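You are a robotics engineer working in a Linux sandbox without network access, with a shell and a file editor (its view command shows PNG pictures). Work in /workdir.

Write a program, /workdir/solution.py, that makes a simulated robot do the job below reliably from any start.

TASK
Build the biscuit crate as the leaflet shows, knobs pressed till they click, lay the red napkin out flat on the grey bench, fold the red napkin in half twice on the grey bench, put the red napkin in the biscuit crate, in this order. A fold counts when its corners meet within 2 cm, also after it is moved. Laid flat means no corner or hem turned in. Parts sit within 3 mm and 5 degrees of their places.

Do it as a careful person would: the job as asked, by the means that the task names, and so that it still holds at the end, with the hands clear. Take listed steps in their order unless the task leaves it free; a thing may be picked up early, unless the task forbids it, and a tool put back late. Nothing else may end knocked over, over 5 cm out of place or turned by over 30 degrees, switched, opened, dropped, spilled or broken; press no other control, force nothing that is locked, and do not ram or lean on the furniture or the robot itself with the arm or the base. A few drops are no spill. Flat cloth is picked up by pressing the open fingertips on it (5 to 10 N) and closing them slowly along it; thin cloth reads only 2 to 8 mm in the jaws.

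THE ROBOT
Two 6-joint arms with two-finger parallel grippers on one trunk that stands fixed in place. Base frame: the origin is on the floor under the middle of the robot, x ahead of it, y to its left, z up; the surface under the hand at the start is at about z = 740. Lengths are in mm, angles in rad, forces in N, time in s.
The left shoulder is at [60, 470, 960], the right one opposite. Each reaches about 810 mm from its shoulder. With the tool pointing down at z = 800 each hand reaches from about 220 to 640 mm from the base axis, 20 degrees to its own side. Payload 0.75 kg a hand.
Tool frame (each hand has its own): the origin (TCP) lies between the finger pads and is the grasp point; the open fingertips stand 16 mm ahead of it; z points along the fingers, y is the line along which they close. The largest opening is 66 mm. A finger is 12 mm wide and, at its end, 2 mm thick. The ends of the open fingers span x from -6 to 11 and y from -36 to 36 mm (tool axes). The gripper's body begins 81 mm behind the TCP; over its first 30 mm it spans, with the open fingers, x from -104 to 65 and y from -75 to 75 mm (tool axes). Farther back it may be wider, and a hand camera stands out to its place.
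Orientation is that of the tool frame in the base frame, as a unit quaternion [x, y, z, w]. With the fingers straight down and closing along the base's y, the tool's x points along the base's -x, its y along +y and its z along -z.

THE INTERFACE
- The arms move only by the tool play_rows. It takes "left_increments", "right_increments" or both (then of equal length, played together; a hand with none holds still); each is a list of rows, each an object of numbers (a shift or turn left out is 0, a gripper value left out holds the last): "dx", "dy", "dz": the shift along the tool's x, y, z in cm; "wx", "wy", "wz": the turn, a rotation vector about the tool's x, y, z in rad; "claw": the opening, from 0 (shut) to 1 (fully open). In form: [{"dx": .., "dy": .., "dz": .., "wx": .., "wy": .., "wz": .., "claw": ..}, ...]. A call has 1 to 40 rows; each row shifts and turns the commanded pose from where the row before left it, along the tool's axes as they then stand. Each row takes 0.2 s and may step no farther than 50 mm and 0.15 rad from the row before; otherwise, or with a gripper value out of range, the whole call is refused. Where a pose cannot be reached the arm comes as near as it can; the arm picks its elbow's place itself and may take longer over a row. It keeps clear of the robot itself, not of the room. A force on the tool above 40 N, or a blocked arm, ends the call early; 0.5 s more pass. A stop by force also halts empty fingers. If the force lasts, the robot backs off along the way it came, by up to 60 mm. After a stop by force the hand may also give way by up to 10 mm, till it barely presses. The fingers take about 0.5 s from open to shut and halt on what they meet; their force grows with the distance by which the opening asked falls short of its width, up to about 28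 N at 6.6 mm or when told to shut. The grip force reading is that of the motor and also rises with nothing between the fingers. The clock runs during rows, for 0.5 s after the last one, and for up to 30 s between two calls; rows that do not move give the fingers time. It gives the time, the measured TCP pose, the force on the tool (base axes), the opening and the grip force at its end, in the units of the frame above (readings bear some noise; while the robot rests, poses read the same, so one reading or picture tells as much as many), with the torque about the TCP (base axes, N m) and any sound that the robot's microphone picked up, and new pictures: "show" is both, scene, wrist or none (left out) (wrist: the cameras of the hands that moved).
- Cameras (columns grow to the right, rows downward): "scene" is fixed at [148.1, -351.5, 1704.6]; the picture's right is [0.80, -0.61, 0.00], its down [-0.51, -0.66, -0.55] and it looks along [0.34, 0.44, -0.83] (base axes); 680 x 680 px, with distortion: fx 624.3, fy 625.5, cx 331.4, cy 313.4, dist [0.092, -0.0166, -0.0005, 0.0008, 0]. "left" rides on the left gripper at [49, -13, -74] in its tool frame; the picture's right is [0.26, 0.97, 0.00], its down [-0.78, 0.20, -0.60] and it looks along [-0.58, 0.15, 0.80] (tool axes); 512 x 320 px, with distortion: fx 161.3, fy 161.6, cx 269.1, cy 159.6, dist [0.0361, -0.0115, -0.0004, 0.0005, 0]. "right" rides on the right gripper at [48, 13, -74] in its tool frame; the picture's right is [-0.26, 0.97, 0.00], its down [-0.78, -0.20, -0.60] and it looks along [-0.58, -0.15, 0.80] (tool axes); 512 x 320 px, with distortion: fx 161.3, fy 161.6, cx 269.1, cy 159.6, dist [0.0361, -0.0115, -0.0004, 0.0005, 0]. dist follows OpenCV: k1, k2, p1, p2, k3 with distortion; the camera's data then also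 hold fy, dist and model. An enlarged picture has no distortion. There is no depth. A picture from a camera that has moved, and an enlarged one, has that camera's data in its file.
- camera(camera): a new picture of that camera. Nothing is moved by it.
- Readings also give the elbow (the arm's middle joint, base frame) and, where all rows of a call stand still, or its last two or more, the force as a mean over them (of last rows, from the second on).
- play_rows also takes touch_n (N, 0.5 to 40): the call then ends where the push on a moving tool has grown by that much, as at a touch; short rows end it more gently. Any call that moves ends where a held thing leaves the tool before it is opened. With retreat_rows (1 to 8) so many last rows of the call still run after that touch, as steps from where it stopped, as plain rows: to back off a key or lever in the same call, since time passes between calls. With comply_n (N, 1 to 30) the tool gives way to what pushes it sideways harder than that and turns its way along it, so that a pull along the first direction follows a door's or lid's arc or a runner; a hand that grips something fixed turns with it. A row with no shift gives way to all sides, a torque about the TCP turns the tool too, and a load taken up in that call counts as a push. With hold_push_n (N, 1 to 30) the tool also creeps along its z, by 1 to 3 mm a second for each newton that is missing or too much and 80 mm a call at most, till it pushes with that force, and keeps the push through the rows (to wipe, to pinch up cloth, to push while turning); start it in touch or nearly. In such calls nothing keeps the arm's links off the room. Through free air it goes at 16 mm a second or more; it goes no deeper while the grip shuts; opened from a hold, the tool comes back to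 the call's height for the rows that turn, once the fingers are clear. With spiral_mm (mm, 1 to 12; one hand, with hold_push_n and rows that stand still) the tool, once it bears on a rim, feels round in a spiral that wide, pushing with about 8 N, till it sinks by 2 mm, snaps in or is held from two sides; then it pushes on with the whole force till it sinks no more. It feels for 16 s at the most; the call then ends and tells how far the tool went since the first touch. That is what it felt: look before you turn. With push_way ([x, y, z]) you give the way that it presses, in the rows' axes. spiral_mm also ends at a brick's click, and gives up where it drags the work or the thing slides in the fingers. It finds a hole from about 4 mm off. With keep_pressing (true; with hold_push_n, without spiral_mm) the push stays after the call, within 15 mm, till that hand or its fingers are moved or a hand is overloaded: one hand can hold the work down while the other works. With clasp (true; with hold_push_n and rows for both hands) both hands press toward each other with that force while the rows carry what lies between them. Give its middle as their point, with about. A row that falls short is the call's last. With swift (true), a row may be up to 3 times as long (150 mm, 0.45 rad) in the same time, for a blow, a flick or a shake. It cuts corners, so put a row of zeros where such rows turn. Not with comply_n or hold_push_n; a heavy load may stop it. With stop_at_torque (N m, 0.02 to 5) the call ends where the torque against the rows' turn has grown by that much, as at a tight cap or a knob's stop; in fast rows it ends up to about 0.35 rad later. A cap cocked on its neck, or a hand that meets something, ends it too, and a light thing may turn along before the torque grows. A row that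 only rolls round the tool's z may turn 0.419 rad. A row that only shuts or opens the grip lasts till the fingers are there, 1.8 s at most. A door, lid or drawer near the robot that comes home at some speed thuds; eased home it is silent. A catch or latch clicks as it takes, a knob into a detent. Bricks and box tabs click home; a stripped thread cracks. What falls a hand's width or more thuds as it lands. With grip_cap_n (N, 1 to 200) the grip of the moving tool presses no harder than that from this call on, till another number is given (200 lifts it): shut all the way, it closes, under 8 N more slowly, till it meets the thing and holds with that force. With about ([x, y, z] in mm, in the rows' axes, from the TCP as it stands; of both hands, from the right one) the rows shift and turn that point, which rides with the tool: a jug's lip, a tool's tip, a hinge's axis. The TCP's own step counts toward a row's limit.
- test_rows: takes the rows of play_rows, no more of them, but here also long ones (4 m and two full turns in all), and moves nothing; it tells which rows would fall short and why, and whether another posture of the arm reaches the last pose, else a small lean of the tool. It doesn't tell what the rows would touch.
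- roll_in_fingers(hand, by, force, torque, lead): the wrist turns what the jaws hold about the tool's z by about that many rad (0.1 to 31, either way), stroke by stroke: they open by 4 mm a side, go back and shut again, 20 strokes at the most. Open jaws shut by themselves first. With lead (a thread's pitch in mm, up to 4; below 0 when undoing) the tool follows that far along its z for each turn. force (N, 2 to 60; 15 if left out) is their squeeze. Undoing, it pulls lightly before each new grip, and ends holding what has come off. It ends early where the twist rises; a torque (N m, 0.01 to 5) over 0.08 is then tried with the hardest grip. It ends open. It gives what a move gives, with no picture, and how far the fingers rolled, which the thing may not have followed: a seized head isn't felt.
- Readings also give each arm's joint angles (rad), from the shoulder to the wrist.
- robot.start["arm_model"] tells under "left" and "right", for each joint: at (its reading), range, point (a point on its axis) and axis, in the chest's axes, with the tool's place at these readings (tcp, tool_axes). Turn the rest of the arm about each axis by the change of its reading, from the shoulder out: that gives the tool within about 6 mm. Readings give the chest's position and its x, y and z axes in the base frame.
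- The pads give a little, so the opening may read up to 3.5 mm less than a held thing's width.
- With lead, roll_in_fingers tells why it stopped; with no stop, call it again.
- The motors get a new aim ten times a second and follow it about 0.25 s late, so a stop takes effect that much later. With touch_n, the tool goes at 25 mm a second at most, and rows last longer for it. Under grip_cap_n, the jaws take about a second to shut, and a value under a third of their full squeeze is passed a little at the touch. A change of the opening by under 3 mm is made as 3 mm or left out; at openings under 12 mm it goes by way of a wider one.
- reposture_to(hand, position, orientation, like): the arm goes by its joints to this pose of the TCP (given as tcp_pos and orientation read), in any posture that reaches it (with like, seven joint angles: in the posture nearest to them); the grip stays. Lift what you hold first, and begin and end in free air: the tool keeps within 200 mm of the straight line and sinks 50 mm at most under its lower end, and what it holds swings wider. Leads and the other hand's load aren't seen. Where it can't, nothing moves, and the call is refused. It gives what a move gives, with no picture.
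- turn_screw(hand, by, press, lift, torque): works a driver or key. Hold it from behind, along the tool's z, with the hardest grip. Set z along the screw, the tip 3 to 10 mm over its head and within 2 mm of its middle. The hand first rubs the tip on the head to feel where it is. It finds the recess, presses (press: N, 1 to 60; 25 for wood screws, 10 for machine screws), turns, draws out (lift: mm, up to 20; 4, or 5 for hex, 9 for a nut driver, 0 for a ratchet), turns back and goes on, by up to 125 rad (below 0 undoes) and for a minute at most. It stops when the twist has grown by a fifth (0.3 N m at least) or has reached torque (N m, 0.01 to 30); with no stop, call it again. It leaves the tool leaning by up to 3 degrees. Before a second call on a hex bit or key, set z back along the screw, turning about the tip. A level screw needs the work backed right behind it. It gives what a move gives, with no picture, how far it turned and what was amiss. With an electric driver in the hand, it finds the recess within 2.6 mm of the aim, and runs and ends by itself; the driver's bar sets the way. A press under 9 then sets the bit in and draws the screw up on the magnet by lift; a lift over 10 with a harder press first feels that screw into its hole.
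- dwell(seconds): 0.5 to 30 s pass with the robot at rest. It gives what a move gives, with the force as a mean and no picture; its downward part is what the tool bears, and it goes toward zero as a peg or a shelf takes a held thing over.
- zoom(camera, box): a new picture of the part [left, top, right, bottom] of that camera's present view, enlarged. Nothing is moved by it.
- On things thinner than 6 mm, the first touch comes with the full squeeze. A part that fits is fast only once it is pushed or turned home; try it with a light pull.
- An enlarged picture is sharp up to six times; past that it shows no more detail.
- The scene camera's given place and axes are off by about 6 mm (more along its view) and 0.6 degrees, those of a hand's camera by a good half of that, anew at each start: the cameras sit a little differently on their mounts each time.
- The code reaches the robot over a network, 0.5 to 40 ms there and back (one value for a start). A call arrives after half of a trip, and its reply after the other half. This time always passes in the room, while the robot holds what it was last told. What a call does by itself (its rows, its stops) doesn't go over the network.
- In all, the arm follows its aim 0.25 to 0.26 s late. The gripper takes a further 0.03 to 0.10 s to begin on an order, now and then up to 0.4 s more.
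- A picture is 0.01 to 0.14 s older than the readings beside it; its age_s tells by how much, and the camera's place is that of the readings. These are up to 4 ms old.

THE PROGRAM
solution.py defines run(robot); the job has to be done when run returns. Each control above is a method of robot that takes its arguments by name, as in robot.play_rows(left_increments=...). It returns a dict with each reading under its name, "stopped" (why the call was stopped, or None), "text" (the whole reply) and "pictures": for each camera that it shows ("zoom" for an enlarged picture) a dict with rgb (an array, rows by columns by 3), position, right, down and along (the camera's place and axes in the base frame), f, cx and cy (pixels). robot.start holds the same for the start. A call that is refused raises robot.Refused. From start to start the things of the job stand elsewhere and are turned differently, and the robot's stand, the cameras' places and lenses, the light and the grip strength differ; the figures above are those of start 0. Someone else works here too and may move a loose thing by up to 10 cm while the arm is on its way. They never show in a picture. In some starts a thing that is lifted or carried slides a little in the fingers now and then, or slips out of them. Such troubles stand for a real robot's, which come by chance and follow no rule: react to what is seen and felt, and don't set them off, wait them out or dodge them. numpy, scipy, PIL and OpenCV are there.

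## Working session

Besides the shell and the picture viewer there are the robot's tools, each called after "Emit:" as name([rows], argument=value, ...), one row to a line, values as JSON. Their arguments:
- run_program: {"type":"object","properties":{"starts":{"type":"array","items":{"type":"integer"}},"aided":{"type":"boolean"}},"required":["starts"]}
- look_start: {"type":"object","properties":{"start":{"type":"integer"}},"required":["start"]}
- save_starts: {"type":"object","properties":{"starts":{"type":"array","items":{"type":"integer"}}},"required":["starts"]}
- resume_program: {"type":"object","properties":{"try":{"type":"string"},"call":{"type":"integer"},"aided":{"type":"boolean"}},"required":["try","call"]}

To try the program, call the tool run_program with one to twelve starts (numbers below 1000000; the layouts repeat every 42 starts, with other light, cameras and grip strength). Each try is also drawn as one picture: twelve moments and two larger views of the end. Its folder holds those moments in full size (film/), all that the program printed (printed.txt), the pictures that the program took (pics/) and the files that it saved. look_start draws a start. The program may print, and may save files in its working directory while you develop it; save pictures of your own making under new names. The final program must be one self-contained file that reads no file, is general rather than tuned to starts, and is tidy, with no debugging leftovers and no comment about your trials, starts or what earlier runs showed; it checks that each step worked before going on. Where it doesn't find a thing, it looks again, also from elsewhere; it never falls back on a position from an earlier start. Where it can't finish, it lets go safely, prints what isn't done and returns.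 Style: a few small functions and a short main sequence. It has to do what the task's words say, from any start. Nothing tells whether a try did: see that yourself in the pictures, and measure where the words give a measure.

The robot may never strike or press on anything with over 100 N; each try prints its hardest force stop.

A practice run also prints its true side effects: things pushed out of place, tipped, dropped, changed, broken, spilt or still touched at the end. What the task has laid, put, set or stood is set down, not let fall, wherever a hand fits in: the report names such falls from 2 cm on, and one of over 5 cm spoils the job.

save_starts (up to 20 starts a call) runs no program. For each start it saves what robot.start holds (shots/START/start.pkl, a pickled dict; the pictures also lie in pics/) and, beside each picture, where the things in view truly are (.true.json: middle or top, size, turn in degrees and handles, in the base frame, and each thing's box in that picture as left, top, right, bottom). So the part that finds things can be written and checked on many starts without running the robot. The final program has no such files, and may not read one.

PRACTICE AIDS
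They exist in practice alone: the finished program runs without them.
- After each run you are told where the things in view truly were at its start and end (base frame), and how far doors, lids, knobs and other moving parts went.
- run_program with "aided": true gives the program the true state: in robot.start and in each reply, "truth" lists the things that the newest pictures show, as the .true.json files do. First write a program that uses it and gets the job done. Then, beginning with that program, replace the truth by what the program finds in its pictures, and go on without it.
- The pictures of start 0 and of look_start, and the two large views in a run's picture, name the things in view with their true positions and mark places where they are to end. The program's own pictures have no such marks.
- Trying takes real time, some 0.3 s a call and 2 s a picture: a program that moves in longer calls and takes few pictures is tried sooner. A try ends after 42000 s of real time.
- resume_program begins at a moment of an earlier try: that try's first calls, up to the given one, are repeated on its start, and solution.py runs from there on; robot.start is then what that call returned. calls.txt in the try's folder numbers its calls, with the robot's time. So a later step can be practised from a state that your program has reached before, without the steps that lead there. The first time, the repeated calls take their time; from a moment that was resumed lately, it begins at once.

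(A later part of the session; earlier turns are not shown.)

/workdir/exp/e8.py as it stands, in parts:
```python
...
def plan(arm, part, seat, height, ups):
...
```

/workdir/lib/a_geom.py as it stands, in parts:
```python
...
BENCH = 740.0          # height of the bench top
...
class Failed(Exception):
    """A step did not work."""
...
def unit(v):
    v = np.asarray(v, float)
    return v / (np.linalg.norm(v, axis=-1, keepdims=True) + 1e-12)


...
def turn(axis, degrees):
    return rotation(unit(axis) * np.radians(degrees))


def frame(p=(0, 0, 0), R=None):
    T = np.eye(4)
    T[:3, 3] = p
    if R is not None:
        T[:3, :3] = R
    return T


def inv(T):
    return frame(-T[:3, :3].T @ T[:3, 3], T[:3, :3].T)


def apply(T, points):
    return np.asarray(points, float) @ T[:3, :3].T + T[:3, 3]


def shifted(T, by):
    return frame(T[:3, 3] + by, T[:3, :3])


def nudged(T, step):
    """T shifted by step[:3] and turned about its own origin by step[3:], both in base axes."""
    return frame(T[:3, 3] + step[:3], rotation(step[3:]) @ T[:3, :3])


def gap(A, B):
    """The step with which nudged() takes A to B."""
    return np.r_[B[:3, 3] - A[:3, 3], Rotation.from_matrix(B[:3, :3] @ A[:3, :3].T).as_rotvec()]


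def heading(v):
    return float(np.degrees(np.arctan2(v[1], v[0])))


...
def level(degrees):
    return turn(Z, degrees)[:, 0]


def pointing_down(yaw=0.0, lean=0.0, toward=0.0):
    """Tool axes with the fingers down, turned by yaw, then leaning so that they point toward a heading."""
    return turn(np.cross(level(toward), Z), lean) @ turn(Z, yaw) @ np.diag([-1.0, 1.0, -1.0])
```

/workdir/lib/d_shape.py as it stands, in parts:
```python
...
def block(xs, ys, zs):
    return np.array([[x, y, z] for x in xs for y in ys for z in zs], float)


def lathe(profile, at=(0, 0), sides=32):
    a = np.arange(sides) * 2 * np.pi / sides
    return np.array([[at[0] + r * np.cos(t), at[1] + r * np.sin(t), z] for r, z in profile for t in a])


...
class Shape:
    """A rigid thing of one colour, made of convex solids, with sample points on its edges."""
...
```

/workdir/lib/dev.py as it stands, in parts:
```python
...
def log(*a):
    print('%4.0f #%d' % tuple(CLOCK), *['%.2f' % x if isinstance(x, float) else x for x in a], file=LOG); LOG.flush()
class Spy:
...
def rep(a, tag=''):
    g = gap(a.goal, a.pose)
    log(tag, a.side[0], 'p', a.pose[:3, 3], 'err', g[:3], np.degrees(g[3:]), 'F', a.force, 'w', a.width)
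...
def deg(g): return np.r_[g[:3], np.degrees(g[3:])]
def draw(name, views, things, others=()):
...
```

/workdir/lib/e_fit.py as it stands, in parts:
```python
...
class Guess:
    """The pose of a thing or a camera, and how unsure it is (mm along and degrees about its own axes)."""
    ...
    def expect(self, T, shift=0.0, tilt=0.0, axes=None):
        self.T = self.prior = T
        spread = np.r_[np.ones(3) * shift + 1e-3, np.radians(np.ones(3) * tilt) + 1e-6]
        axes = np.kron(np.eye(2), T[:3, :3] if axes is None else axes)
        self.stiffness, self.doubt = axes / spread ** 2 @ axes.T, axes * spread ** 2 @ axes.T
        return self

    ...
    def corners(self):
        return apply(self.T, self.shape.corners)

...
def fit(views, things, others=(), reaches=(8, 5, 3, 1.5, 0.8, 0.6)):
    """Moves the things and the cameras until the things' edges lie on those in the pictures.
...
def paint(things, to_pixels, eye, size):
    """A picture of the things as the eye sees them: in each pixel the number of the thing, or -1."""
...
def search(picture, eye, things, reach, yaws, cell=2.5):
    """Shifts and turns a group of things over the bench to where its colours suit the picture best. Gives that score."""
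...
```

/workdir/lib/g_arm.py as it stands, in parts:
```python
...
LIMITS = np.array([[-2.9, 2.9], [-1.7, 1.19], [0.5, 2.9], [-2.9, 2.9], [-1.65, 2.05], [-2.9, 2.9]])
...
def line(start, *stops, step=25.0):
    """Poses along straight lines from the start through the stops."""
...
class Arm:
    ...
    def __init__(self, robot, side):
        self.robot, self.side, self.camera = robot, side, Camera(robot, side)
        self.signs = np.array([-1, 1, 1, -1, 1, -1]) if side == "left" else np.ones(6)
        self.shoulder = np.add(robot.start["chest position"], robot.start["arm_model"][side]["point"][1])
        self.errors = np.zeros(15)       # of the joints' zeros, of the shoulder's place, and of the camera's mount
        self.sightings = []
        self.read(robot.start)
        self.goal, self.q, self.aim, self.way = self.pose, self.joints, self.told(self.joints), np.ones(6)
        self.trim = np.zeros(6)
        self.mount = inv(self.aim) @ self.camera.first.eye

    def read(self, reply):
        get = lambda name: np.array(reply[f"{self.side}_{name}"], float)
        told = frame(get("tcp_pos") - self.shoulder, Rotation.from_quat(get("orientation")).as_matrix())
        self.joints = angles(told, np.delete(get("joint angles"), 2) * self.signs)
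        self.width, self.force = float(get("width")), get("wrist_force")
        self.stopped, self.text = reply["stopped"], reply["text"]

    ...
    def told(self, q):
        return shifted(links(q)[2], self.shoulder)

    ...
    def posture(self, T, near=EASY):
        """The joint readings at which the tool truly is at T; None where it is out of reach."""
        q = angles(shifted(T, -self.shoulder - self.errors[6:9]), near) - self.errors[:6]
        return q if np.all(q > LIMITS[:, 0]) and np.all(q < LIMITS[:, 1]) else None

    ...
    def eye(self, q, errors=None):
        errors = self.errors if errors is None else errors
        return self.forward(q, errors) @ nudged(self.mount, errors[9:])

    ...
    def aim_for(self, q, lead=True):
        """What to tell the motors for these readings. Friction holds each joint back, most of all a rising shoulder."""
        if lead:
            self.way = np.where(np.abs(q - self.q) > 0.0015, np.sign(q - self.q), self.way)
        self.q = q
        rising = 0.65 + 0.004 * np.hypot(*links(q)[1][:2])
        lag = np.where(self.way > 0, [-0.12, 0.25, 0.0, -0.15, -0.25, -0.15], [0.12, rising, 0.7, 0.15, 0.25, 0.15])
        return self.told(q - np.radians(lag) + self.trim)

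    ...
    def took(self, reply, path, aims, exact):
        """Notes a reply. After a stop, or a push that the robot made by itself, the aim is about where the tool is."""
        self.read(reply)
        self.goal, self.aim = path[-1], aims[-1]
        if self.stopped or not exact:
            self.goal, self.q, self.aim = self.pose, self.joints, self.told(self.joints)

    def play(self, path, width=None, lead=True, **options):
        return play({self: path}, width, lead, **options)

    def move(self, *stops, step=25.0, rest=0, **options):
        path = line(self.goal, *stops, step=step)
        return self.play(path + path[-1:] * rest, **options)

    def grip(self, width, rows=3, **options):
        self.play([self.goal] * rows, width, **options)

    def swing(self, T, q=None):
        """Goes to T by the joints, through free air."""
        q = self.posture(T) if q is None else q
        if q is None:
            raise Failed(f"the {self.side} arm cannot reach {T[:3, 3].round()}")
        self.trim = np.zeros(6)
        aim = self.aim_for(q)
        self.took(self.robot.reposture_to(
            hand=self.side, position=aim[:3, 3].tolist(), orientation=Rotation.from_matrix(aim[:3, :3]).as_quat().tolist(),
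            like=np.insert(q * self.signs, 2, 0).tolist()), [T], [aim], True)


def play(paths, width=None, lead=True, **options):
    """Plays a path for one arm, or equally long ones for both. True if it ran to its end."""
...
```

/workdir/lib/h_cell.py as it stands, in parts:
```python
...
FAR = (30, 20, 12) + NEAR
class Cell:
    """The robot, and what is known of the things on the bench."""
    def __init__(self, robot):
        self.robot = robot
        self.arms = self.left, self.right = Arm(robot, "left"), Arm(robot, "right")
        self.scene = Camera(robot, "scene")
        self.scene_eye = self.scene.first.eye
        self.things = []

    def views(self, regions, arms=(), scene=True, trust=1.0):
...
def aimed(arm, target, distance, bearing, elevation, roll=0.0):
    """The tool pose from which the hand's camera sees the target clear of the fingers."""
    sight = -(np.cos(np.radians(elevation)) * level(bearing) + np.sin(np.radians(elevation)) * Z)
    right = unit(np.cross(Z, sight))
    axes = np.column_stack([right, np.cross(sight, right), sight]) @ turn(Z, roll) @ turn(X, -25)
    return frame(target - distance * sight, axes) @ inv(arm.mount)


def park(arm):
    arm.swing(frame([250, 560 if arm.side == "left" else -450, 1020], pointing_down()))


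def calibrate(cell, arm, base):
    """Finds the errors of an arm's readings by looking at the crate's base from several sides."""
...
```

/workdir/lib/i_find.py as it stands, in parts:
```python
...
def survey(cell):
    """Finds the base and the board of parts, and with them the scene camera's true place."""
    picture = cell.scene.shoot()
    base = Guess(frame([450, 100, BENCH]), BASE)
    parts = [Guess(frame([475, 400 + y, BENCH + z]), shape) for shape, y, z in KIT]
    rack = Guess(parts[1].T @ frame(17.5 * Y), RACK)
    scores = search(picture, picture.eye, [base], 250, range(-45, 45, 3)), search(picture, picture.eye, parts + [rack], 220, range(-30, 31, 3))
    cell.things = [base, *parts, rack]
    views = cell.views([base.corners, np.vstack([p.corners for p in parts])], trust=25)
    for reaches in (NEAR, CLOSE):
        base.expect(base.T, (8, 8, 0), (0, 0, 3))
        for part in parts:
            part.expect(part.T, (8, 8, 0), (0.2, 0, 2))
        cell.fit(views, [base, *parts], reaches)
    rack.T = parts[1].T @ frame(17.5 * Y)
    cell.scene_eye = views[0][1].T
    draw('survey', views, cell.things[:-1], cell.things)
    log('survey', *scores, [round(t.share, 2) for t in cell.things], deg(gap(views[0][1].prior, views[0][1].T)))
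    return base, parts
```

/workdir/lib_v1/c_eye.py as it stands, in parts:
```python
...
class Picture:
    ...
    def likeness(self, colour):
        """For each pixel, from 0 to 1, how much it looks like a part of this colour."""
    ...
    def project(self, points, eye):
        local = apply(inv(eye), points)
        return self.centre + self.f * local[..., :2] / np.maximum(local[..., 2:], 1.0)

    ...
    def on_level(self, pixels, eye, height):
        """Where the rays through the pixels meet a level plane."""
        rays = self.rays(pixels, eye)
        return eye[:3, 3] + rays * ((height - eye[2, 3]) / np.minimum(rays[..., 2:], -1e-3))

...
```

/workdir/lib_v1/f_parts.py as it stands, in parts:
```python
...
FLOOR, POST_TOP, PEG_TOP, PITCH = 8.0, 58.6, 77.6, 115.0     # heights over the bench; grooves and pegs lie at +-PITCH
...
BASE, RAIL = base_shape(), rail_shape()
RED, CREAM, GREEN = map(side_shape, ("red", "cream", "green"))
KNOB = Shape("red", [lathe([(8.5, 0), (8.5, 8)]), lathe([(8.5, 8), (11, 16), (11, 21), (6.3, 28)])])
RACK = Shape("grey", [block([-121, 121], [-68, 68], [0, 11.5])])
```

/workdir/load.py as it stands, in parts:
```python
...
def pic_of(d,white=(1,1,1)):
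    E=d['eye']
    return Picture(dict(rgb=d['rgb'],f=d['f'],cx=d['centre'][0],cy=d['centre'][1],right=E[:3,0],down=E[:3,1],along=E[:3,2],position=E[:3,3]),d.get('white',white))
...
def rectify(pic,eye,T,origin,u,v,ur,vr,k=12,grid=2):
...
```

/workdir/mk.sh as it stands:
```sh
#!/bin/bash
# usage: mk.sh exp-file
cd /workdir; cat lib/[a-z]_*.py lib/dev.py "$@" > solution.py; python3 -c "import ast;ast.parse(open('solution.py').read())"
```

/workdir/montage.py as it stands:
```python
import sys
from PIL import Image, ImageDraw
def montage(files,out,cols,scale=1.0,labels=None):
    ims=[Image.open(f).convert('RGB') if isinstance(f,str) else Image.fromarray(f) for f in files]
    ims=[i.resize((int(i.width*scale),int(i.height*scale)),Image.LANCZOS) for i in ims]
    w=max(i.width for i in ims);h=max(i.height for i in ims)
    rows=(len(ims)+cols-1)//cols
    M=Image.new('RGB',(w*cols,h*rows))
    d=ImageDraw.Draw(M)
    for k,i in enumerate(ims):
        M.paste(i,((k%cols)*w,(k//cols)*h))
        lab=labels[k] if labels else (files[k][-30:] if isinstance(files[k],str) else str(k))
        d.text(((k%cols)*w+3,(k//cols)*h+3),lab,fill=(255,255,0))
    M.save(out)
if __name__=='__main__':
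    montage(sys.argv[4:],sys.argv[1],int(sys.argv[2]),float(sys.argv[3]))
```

View /tmp/k.png

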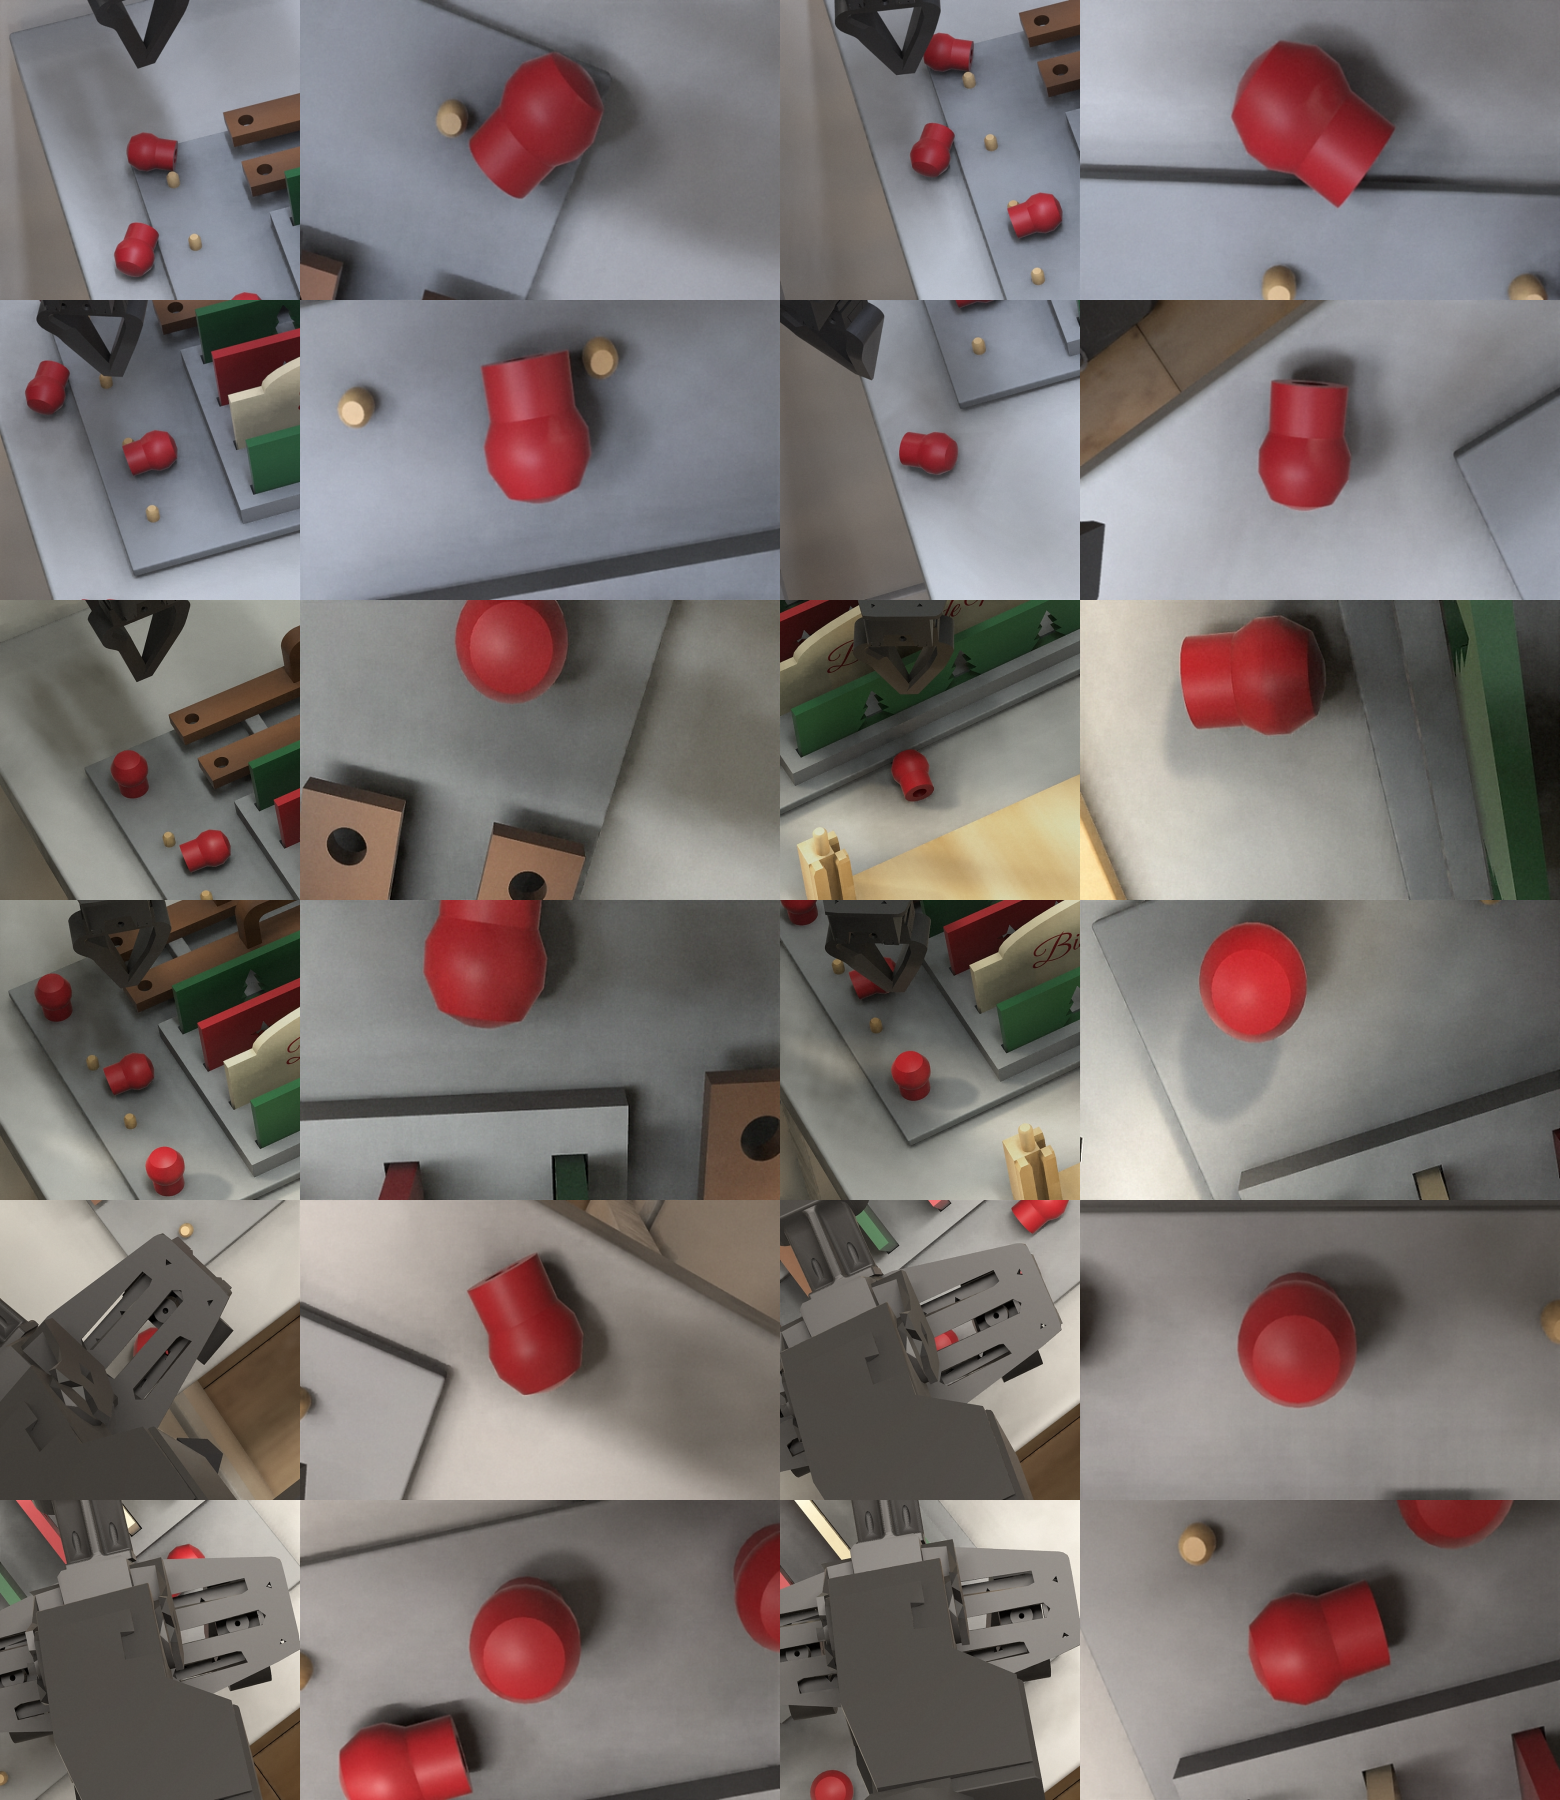

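```bash
cd /workdir && cat > t12.py <<'E'
from load import *
def knobT(t):
    # try conventions
    return None
ims=[]
for s,i in ((3,1),(3,2),(3,3),(27,0),(27,3),(29,1)):
    o=pickle.load(open(f'runs/014_start{s}/out.pkl','rb'))
    t,views=o['knob'][i]
    pic=pic_of(views[1]); eye=pic.eye
    m=pic.likeness('red')>0.5
    n,lab,st,cen=cv2.connectedComponentsWithStats(m.astype(np.uint8))
    k=1+np.argmax(st[1:,4]); m=lab==k
    c=pic.on_level(cen[k],eye,t['centre'][2])
    best=None
    for h in range(0,360,10):
        T=frame(c,turn(Z,h)@turn(Y,t['tilt']))@frame(-15*Z)
        g=Guess(T,KNOB)
        can=paint([g],lambda p:pic.project(p,eye),eye,tuple(pic.size))>=0
        iou=(can&m).sum()/(can|m).sum()
        if best is None or iou>best[0]: best=iou,h,T
    g=Guess(best[2],KNOB,3,(10,10,0))
    e=Guess(eye)
    fit([(pic,e)],[g],reaches=(3,1.5,0.8,0.6))
    ax=g.T[:3,2]; print(s,i,best[:2],t['yaw'],t['tilt'],'tilt',np.degrees(np.arccos(ax[2])),heading(ax),g.share,apply(g.T,14*Z)-t['centre'])
    sight=unit(g.T[:3,3]-eye[:3,3]); u=unit(np.cross(sight,ax))
    T=frame(g.T[:3,3],np.column_stack([u,np.cross(ax,u),ax]))
    print('  view angle',np.degrees(np.arccos(sight@ax)))
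    ims.append(rectify(pic,eye,T,(0,0,0),X,Z,(-14,14),(-4,32),k=18,grid=1))
cv2.imwrite('/tmp/k.png',np.vstack([np.hstack(ims[:3]),np.hstack(ims[3:])])[...,::-1])
E
python3 t12.py
```

```text
3 1 (np.float64(0.9096888439160131), 240) 149.0 100 tilt 101.68328804684317 -121.49913249338681 0.6515151515151515 [-4.08 -0.52 -0.82]
  view angle 91.72001672676774
3 2 (np.float64(0.8699975142928164), 0) -102.0 82 tilt 81.81672195641438 0.32978308442890086 0.4307692307692308 [-4.5  -0.63  0.14]
  view angle 88.97821730256634
3 3 (np.float64(0.857540299484494), 320) -119.0 84 tilt 82.76372907594141 -37.56452772719069 0.46875 [-3.89 -1.91  0.21]
  view angle 87.48442011573145
27 0 (np.float64(0.8618374834126922), 50) -31.0 84 tilt 82.47048846799392 51.615024705416815 0.5538461538461539 [-3.03 -5.57  0.5 ]
  view angle 88.26842614261001
27 3 (np.float64(0.8744892002335085), 270) 40.0 82 tilt 83.64714257769533 -86.20828988124751 0.746031746031746 [-0.31 -2.41 -1.34]
  view angle 94.20456145485781
29 1 (np.float64(0.85505698005698), 80) -155.0 82 tilt 84.73423835878788 78.51041331886414 0.6811594202898551 [-17.39  -9.06  -1.38]
  view angle 103.65587812366726
```

View /tmp/k.png

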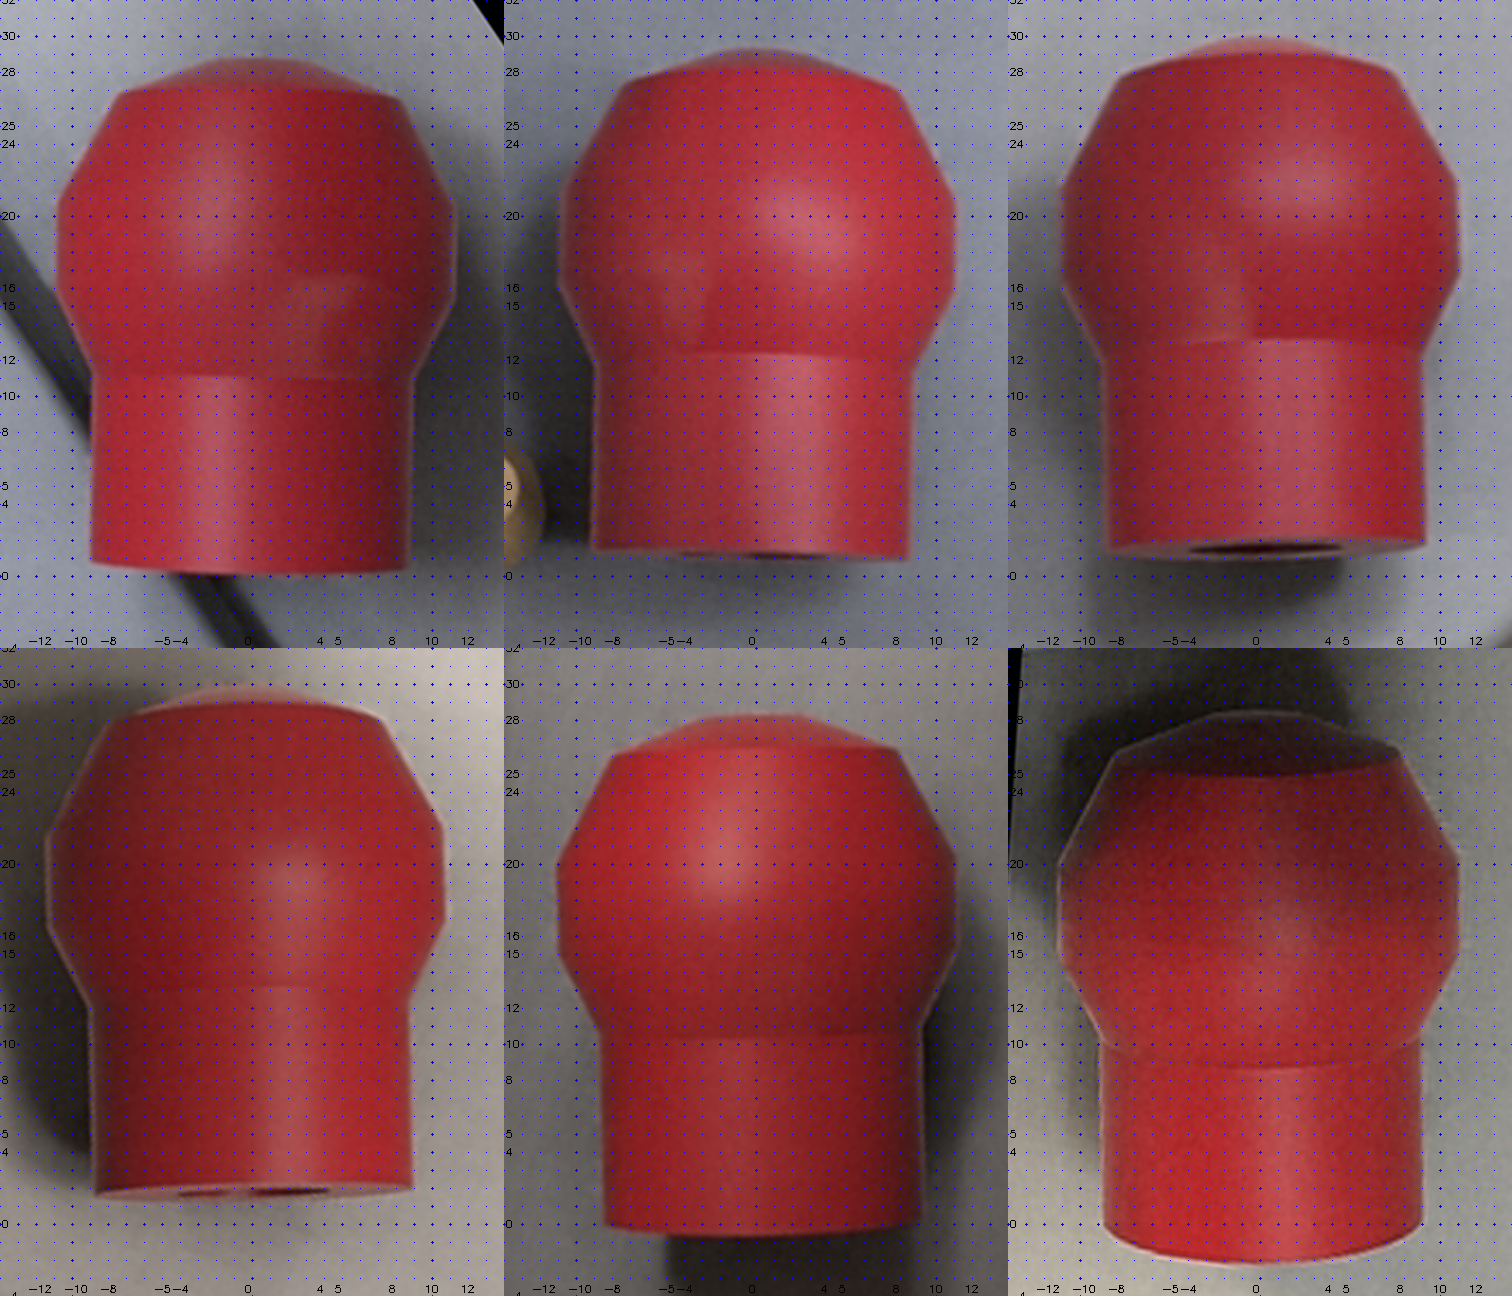

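```bash
cd /workdir && cat > t13.py <<'E'
from load import *
im=np.full((1300,800,3),255,np.uint8)
P=lambda x,y:(int(x-100),int(700-y))
def poly(T,w,h,c):
    pts=apply(T,[[-w,-h,0],[w,-h,0],[w,h,0],[-w,h,0]]); cv2.polylines(im,[np.array([P(*p[:2]) for p in pts])],True,c,1)
B=[];low=[]
for s in range(42):
    tr=json.load(open(f'shots/{s}/pics/000_scene.true.json'))['things']
    for t in tr:
        n=t['name']
        if n=='crate base': B.append(t['centre'][:2]+[t['yaw']+90]); poly(frame(t['centre'],turn(Z,t['yaw'])),126,126,(150,200,230))
        if n=='crate parts board': poly(frame(t['centre'],turn(Z,t['yaw'])),112,160,(200,200,200))
        if n=='red napkin':
            cv2.polylines(im,[np.array([P(*p[:2]) for p in t['corners']])],True,(200,150,255),1)
        if n=='grey bench': poly(frame(t['top'],turn(Z,t['yaw'])),602,390,(0,0,0)); 
for s in range(42):
    tr=json.load(open(f'shots/{s}/pics/000_scene.true.json'))['things']
    ks=[t for t in tr if t['name']=='red corner knob']
    if len(ks)!=4: print('start',s,'knobs',len(ks))
    for t in ks:
        cv2.circle(im,P(*t['centre'][:2]),4,(0,0,255) if 70<t['tilt']<95 else (0,150,0) if t['tilt']<10 else (255,0,0),-1)
        if t['centre'][1]<265 or not (t['tilt']<10 or 70<t['tilt']<95) or t['centre'][2]<745 or t['centre'][0]>400: print(s,t['centre'],t['tilt'])
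poly(frame([398,72,0],turn(Z,-3)),126,126,(0,100,0))
B=np.array(B);print(B.min(0),B.max(0))
cv2.imwrite('/tmp/k.png',cv2.resize(im,None,fx=0.75,fy=0.75,interpolation=cv2.INTER_AREA))
E
python3 t13.py
```

```text
0 [288.0, 263.0, 751.0] 82
1 [369.0, 271.0, 752.0] 104
2 [280.0, 243.0, 751.0] 82
3 [277.0, 421.0, 752.0] 100
3 [268.0, 248.0, 750.0] 84
4 [364.0, 251.0, 751.0] 81
7 [361.0, 208.0, 751.0] 82
7 [282.0, 258.0, 751.0] 82
8 [321.0, 252.0, 751.0] 82
15 [291.0, 499.0, 751.0] 100
16 [300.0, 259.0, 754.0] 0
17 [304.0, 263.0, 751.0] 82
20 [291.0, 257.0, 751.0] 82
20 [277.0, 328.0, 754.0] 162
22 [282.0, 369.0, 753.0] 125
22 [309.0, 257.0, 751.0] 82
24 [292.0, 245.0, 750.0] 84
28 [407.0, 263.0, 751.0] 82
29 [418.0, 258.0, 751.0] 82
35 [285.0, 259.0, 751.0] 82
36 [285.0, 261.0, 751.0] 82
36 [499.0, 269.0, 753.0] 122
37 [276.0, 496.0, 754.0] 164
37 [292.0, 259.0, 751.0] 82
40 [328.0, 238.0, 750.0] 83
[402.  26. -21.] [496. 184.  18.]
```

View /tmp/k.png

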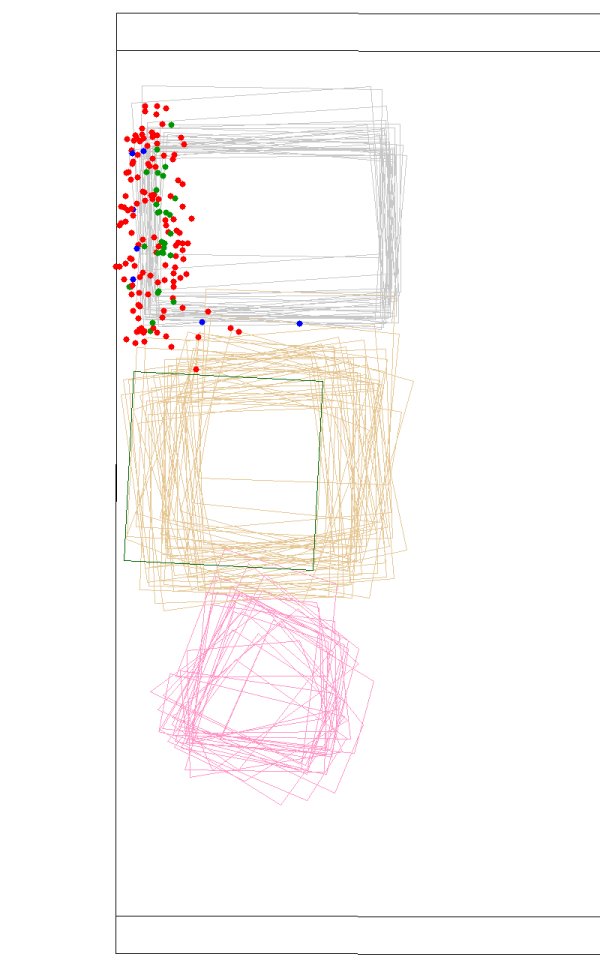

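```bash
cd /workdir && cp -r lib lib_v2 && python3 - <<'E'
import re
p='lib/f_parts.py'; s=open(p).read()
s=s[:s.index('KNOB = Shape')]+'''KNOB = Shape("red", [lathe([(8.8, 0), (8.8, 10.7)]), lathe([(8.8, 10.7), (11, 15.4), (11, 20), (7.8, 26), (3, 28)])])
BULB = np.array([0, 0, 17.7])            # the middle of a knob's head
RACK = Shape("grey", [block([-121, 121], [-68, 68], [0, 11.5])])
BOARD = Shape("grey", [block([-185, 135], [-75, 150], [-8, 0]), block([-100, 100], [75, 150], [0, 12])]
              + [lathe([(3, 0), (3, 8)], (-165, 37.5 + y), 8) for y in (-80, -27, 27, 80)], spacing=50)
'''
open(p,'w').write(s)
p='lib/g_arm.py'; s=open(p).read()
s=s.replace('''        self.trim = np.zeros(6)
        self.mount''','''        self.at, self.trim, self.holding = self.joints, np.zeros(6), None
        self.mount''')
s=s.replace('''        if lead:
            self.way = np.where(np.abs(q - self.q) > 0.0015, np.sign(q - self.q), self.way)
        self.q = q
''','''        if lead:
            moves = np.abs(q - self.at) > 0.0015
            self.way, self.at = np.where(moves, np.sign(q - self.at), self.way), np.where(moves, q, self.at)
        self.q = q
''')
s=s.replace('''            self.goal, self.q, self.aim = self.pose, self.joints, self.told(self.joints)
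''','''            self.goal, self.q, self.aim = self.pose, self.joints, self.told(self.joints)
        self.at = np.where(np.abs(self.joints - self.at) > 0.009, self.joints, self.at)
''')
s=s.replace('''    def swing(self''','''    def settle(self):
        """Reads the arm anew, and from now on allows for what its joints have fallen short by."""
        self.read(self.robot.dwell(seconds=0.5))
        self.trim += 0.5 * np.clip(self.q - self.joints, -0.008, 0.008)

    def rise(self, height, **options):
        self.move(shifted(self.goal, max(height - self.goal[2, 3], 0) * Z), **options)

    def swing(self''')
open(p,'w').write(s)
p='lib/i_find.py'; s=open(p).read()
s=s.replace('''    return base, parts
''','''    cell.base, cell.rack = base, rack
    return parts
''')
open(p,'w').write(s)
E
cat > lib/j_crate.py <<'E'


# ---------------------------------------------------------------- sides and rails

CRATE_AT = frame([398, 72, BENCH], turn(Z, -3))      # where the left arm reaches all of the crate
OVER_CRATE = BENCH + 115                             # what is carried above this height clears the crate


def strain(q):
    """How awkward a posture is: near a joint's end, with the elbow stretched, or with the wrist straight."""
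    room = np.minimum(q - LIMITS[:, 0], LIMITS[:, 1] - q)
    return 10 * np.maximum(0.25 - room, 0).sum() + 3 * max(1.0 - q[2], 0) + 6 * max(0.5 - abs(q[4]), 0) + 0.1 * abs(q[5])


def column(arm, T, top):
    """The strain of going straight down to T from the height top, and the posture up there."""
    start = arm.posture(T)
    postures = None if start is None else arm.postures(line(T, shifted(T, (top - T[2, 3]) * Z), step=45), start)
    return (np.inf, None) if postures is None else (max(map(strain, [start] + postures)), postures[-1])


def swing_over(arm, T, top):
    cost, q = column(arm, T, top)
    if q is None:
        raise Failed(f"the {arm.side} arm cannot reach {T[:3, 3].round()}")
    arm.swing(shifted(T, (top - T[2, 3]) * Z), q)


def find_crate(cell, arm):
    """Checks that the crate is where it was, and looks for it if it is not."""
    base = cell.base
    for attempt in range(3):
        views = cell.views([base.corners], [arm], scene=attempt > 0)
        before = base.expect(base.T, (8, 8, 0), (0, 0, 3)).T
        cell.fit(views, [base])
        log('crate', attempt, base.share, deg(gap(before, base.T))[[0, 1, 5]])
        if base.share > 0.3:
            return cell.place_crate(base.T)
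        cell.place_crate(before)
        picture, eye = cell.views([base.corners * [1, 1, 1] + offset for offset in [0]], [arm])[attempt % 2]
        search(picture, eye.T, [base, *cell.built], 140, range(-45, 45, 3))
    raise Failed("the crate is not to be seen")


def fetch_base(cell):
    """Draws the base by a corner post to where the left arm reaches all of it."""
    arm, base, hold = cell.left, cell.base, frame([-PITCH, PITCH, 45], pointing_down())
    for _ in range(4):
        off = gap(base.T, CRATE_AT)
        log('fetch', deg(off)[[0, 1, 5]])
        if np.linalg.norm(off[:2]) < 14 and abs(off[5]) < 0.1:
            return
        swing_over(arm, base.T @ hold, 910)
        find_crate(cell, arm)
        arm.move(shifted(base.T @ hold, 60 * Z), width=46, rest=1)
        arm.move(base.T @ hold, step=8, rest=1)
        arm.grip(0, 4)
        rep(arm, 'post')
        if 14 < arm.width < 32:
            arm.play([T @ hold for T in line(base.T, CRATE_AT, step=5) + [CRATE_AT] * 2])
            cell.place_crate(CRATE_AT)
        arm.grip(46)
        arm.rise(910)
        base.expect(base.T, (15, 15, 0), (0, 0, 6))
        cell.fit(cell.views([base.corners], [arm]), [base], FAR)
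        find_crate(cell, arm)
    raise Failed("the base did not come within reach")


def plan_hold(arm, part, seat, height):
    """The best way to hold a side or a rail (leaning along it), and which way round to put it in."""
    plans = []
    for flip, half, lean in itertools.product((0, 180), (0, 180), range(-40, 41, 5)):
        hold, turned = frame([0, 0, height], turn(Y, lean) @ pointing_down(flip)) @ frame(-3 * X), frame(R=turn(Z, half))
        cost = sum(column(arm, T @ hold, OVER_CRATE + height + 10)[0] for T in (part.T, seat @ turned))
        plans.append((cost + (lean / 18) ** 2, hold, turned, (flip, half, lean)))
    cost, hold, turned, what = min(plans, key=lambda plan: plan[0])
    log('plan', cost, what)
    if not np.isfinite(cost):
        raise Failed("a part or its place is out of reach")
    return hold, turned


def take_part(cell, part, hold, opening):
    """Lifts a side or a rail off the board. Gives the tool's pose on it."""
    arm, top = cell.left, OVER_CRATE + hold[2, 3] + 10
    swing_over(arm, part.T @ hold, top + 20)
    arm.move(shifted(part.T @ hold, 55 * Z), width=opening, rest=1)
    arm.settle()
    part.expect(part.T, (3, 3, 0), (0.2, 0, 1))
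    views = cell.views([part.corners], [arm], scene=False)
    cell.fit(views, [part])
    draw('take', views, [part], cell.things)
    log('take', part.share, deg(gap(part.prior, part.T)))
    arm.move(shifted(part.T @ hold, 35 * Z), part.T @ hold, step=8, rest=1)
    arm.grip(0, 4)
    rep(arm, 'shut')
    hold = inv(part.T) @ arm.pose
    hold[1, 3] = 0
    arm.move(shifted(arm.goal, 25 * Z), step=6)
    arm.rise(top + 20)
    rep(arm, 'lifted')
    return hold


def watch_part(cell, part, hold):
    """Looks at the part in the left hand and at the crate. Gives the tool's pose on the part."""
    arm, base = cell.left, cell.base
    arm.read(cell.robot.dwell(seconds=0.5))
    if arm.width < 2.5:
        raise Failed("a part has slipped out of the fingers")
    part.expect(arm.pose @ inv(hold), (4, 1, 4), (0.7, 3, 0.7))
    base.expect(base.T, (3, 3, 0), (0, 0, 1))
    ends = [apply(part.T, block([x - 25, x + 25], [-20, 20], [-50, 40])) for x in (-105, 105)]
    views = cell.views(ends + [np.vstack([part.corners, base.corners])], [cell.right], scene=False)
    cell.fit(views, [part, base])
    cell.place_crate(base.T)
    draw('watch', views, [part, base], cell.things)
    log('  watch', part.share, base.share, 'part', deg(gap(part.prior, part.T)), 'base', deg(gap(base.prior, base.T))[[0, 1, 5]], 'err', gap(arm.goal, arm.pose)[:3], 'F', arm.force)
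    return inv(part.T) @ arm.pose


def misfit(part, seat):
    """How far each end of a side or a rail is from its place, in the place's axes."""
    ends = np.array([-PITCH * X, PITCH * X])
    return apply(inv(seat) @ part.T, ends) - ends


def wiggle(arm, radius, twist):
    T = arm.goal
    circles = [np.r_[radius * min(1, a / 540) * level(a), 0, 0, twist * np.sin(np.radians(0.6 * a))] for a in range(0, 1080, 45)]
    arm.play([nudged(T, step) for step in circles] + [T, T], lead=False)


def fit_part(cell, part, place):
    """Takes a side or a rail from the board and lowers it into its place (given in the base's frame)."""
    arm, is_rail = cell.left, part.shape is RAIL
    height, opening, entry = (35, 28, PEG_TOP - POST_TOP) if is_rail else (part.shape.corners[:, 2].max() - 9, 20, POST_TOP - FLOOR)
    hold, turned = plan_hold(arm, part, cell.base.T @ place, height)
    place = place @ turned
    hold = take_part(cell, part, hold, opening)
    over = lambda up: shifted(cell.base.T @ place @ hold, up * Z)
    highest = lambda: misfit(part, cell.base.T @ place)[:, 2].max()
    swing_over(arm, over(0), OVER_CRATE + height + 10)
    for attempt in range(5):
        for up, step in ((PEG_TOP - place[2, 3] + 14, 8), (entry + 5, 4)):
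            arm.move(over(arm.goal[2, 3] - over(0)[2, 3] - 5), over(up), step=step, rest=1)
            arm.settle()
            hold = watch_part(cell, part, hold)
            log('   misfit', up, misfit(part, cell.base.T @ place).ravel())
        arm.move(over(entry + 3), over(entry - 10), step=2, rest=2)
        hold = watch_part(cell, part, hold)
        log('   misfit in', misfit(part, cell.base.T @ place).ravel())
        if highest() > entry - 4.5:
            wiggle(arm, 2.5, 0.01)
            hold = watch_part(cell, part, hold)
            log('   misfit wiggled', misfit(part, cell.base.T @ place).ravel())
        if highest() <= entry - 4.5:
            arm.move(over(entry - 13), over(-4), step=4, rest=2)
            hold = watch_part(cell, part, hold)
            log('   misfit down', misfit(part, cell.base.T @ place).ravel())
            if highest() < 2.5:
                break
        arm.rise(over(PEG_TOP - place[2, 3] + 35)[2, 3], step=6)
    else:
        raise Failed("a side or a rail does not go into its place")
    arm.move(shifted(arm.goal, 3 * Z))
    arm.grip(opening + 4)
    arm.rise(OVER_CRATE + 45)
    cell.built[part] = place
    cell.place_crate(cell.base.T)


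def build_walls(cell, parts):
    green, cream, red, other_green, rail, other_rail = parts
    cell.right.swing(aimed(cell.right, cell.base.T[:3, 3] + 40 * Z, 400, -110, 36))
    for part, x, y in ((cream, 1, 0), (red, -1, 0), (green, 0, 1), (other_green, 0, -1), (rail, 0, 1), (other_rail, 0, -1)):
        log('== part', part.shape.colour, x, y)
        fit_part(cell, part, frame([x * PITCH, y * PITCH, POST_TOP if part.shape is RAIL else FLOOR], turn(Z, 90 * x)))
E
python3 - <<'E'
p='/workdir/lib/h_cell.py'; s=open(p).read()
s=s.replace('''        self.things = []
''','''        self.things, self.base, self.rack = [], None, None
        self.built = {}                  # the parts on the base, each with its place in the base's frame

    def place_crate(self, T):
        self.base.T = T
        for part, place in self.built.items():
            part.T = T @ place
''')
open(p,'w').write(s)
E
cat > exp/e9.py <<'E'


def run(robot):
    robot = Spy(robot)
    cell = Cell(robot); L, R = cell.arms
    park(R); park(L)
    parts = survey(cell)
    calibrate(cell, L, cell.base); park(L); calibrate(cell, R, cell.base); park(R)
    try:
        fetch_base(cell)
        build_walls(cell, parts)
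    except Failed as e:
        log('FAILED', e); print('FAILED', e); return
    park(L)
    log('done')
E
./mk.sh exp/e9.py
```

```text
(no output)
```

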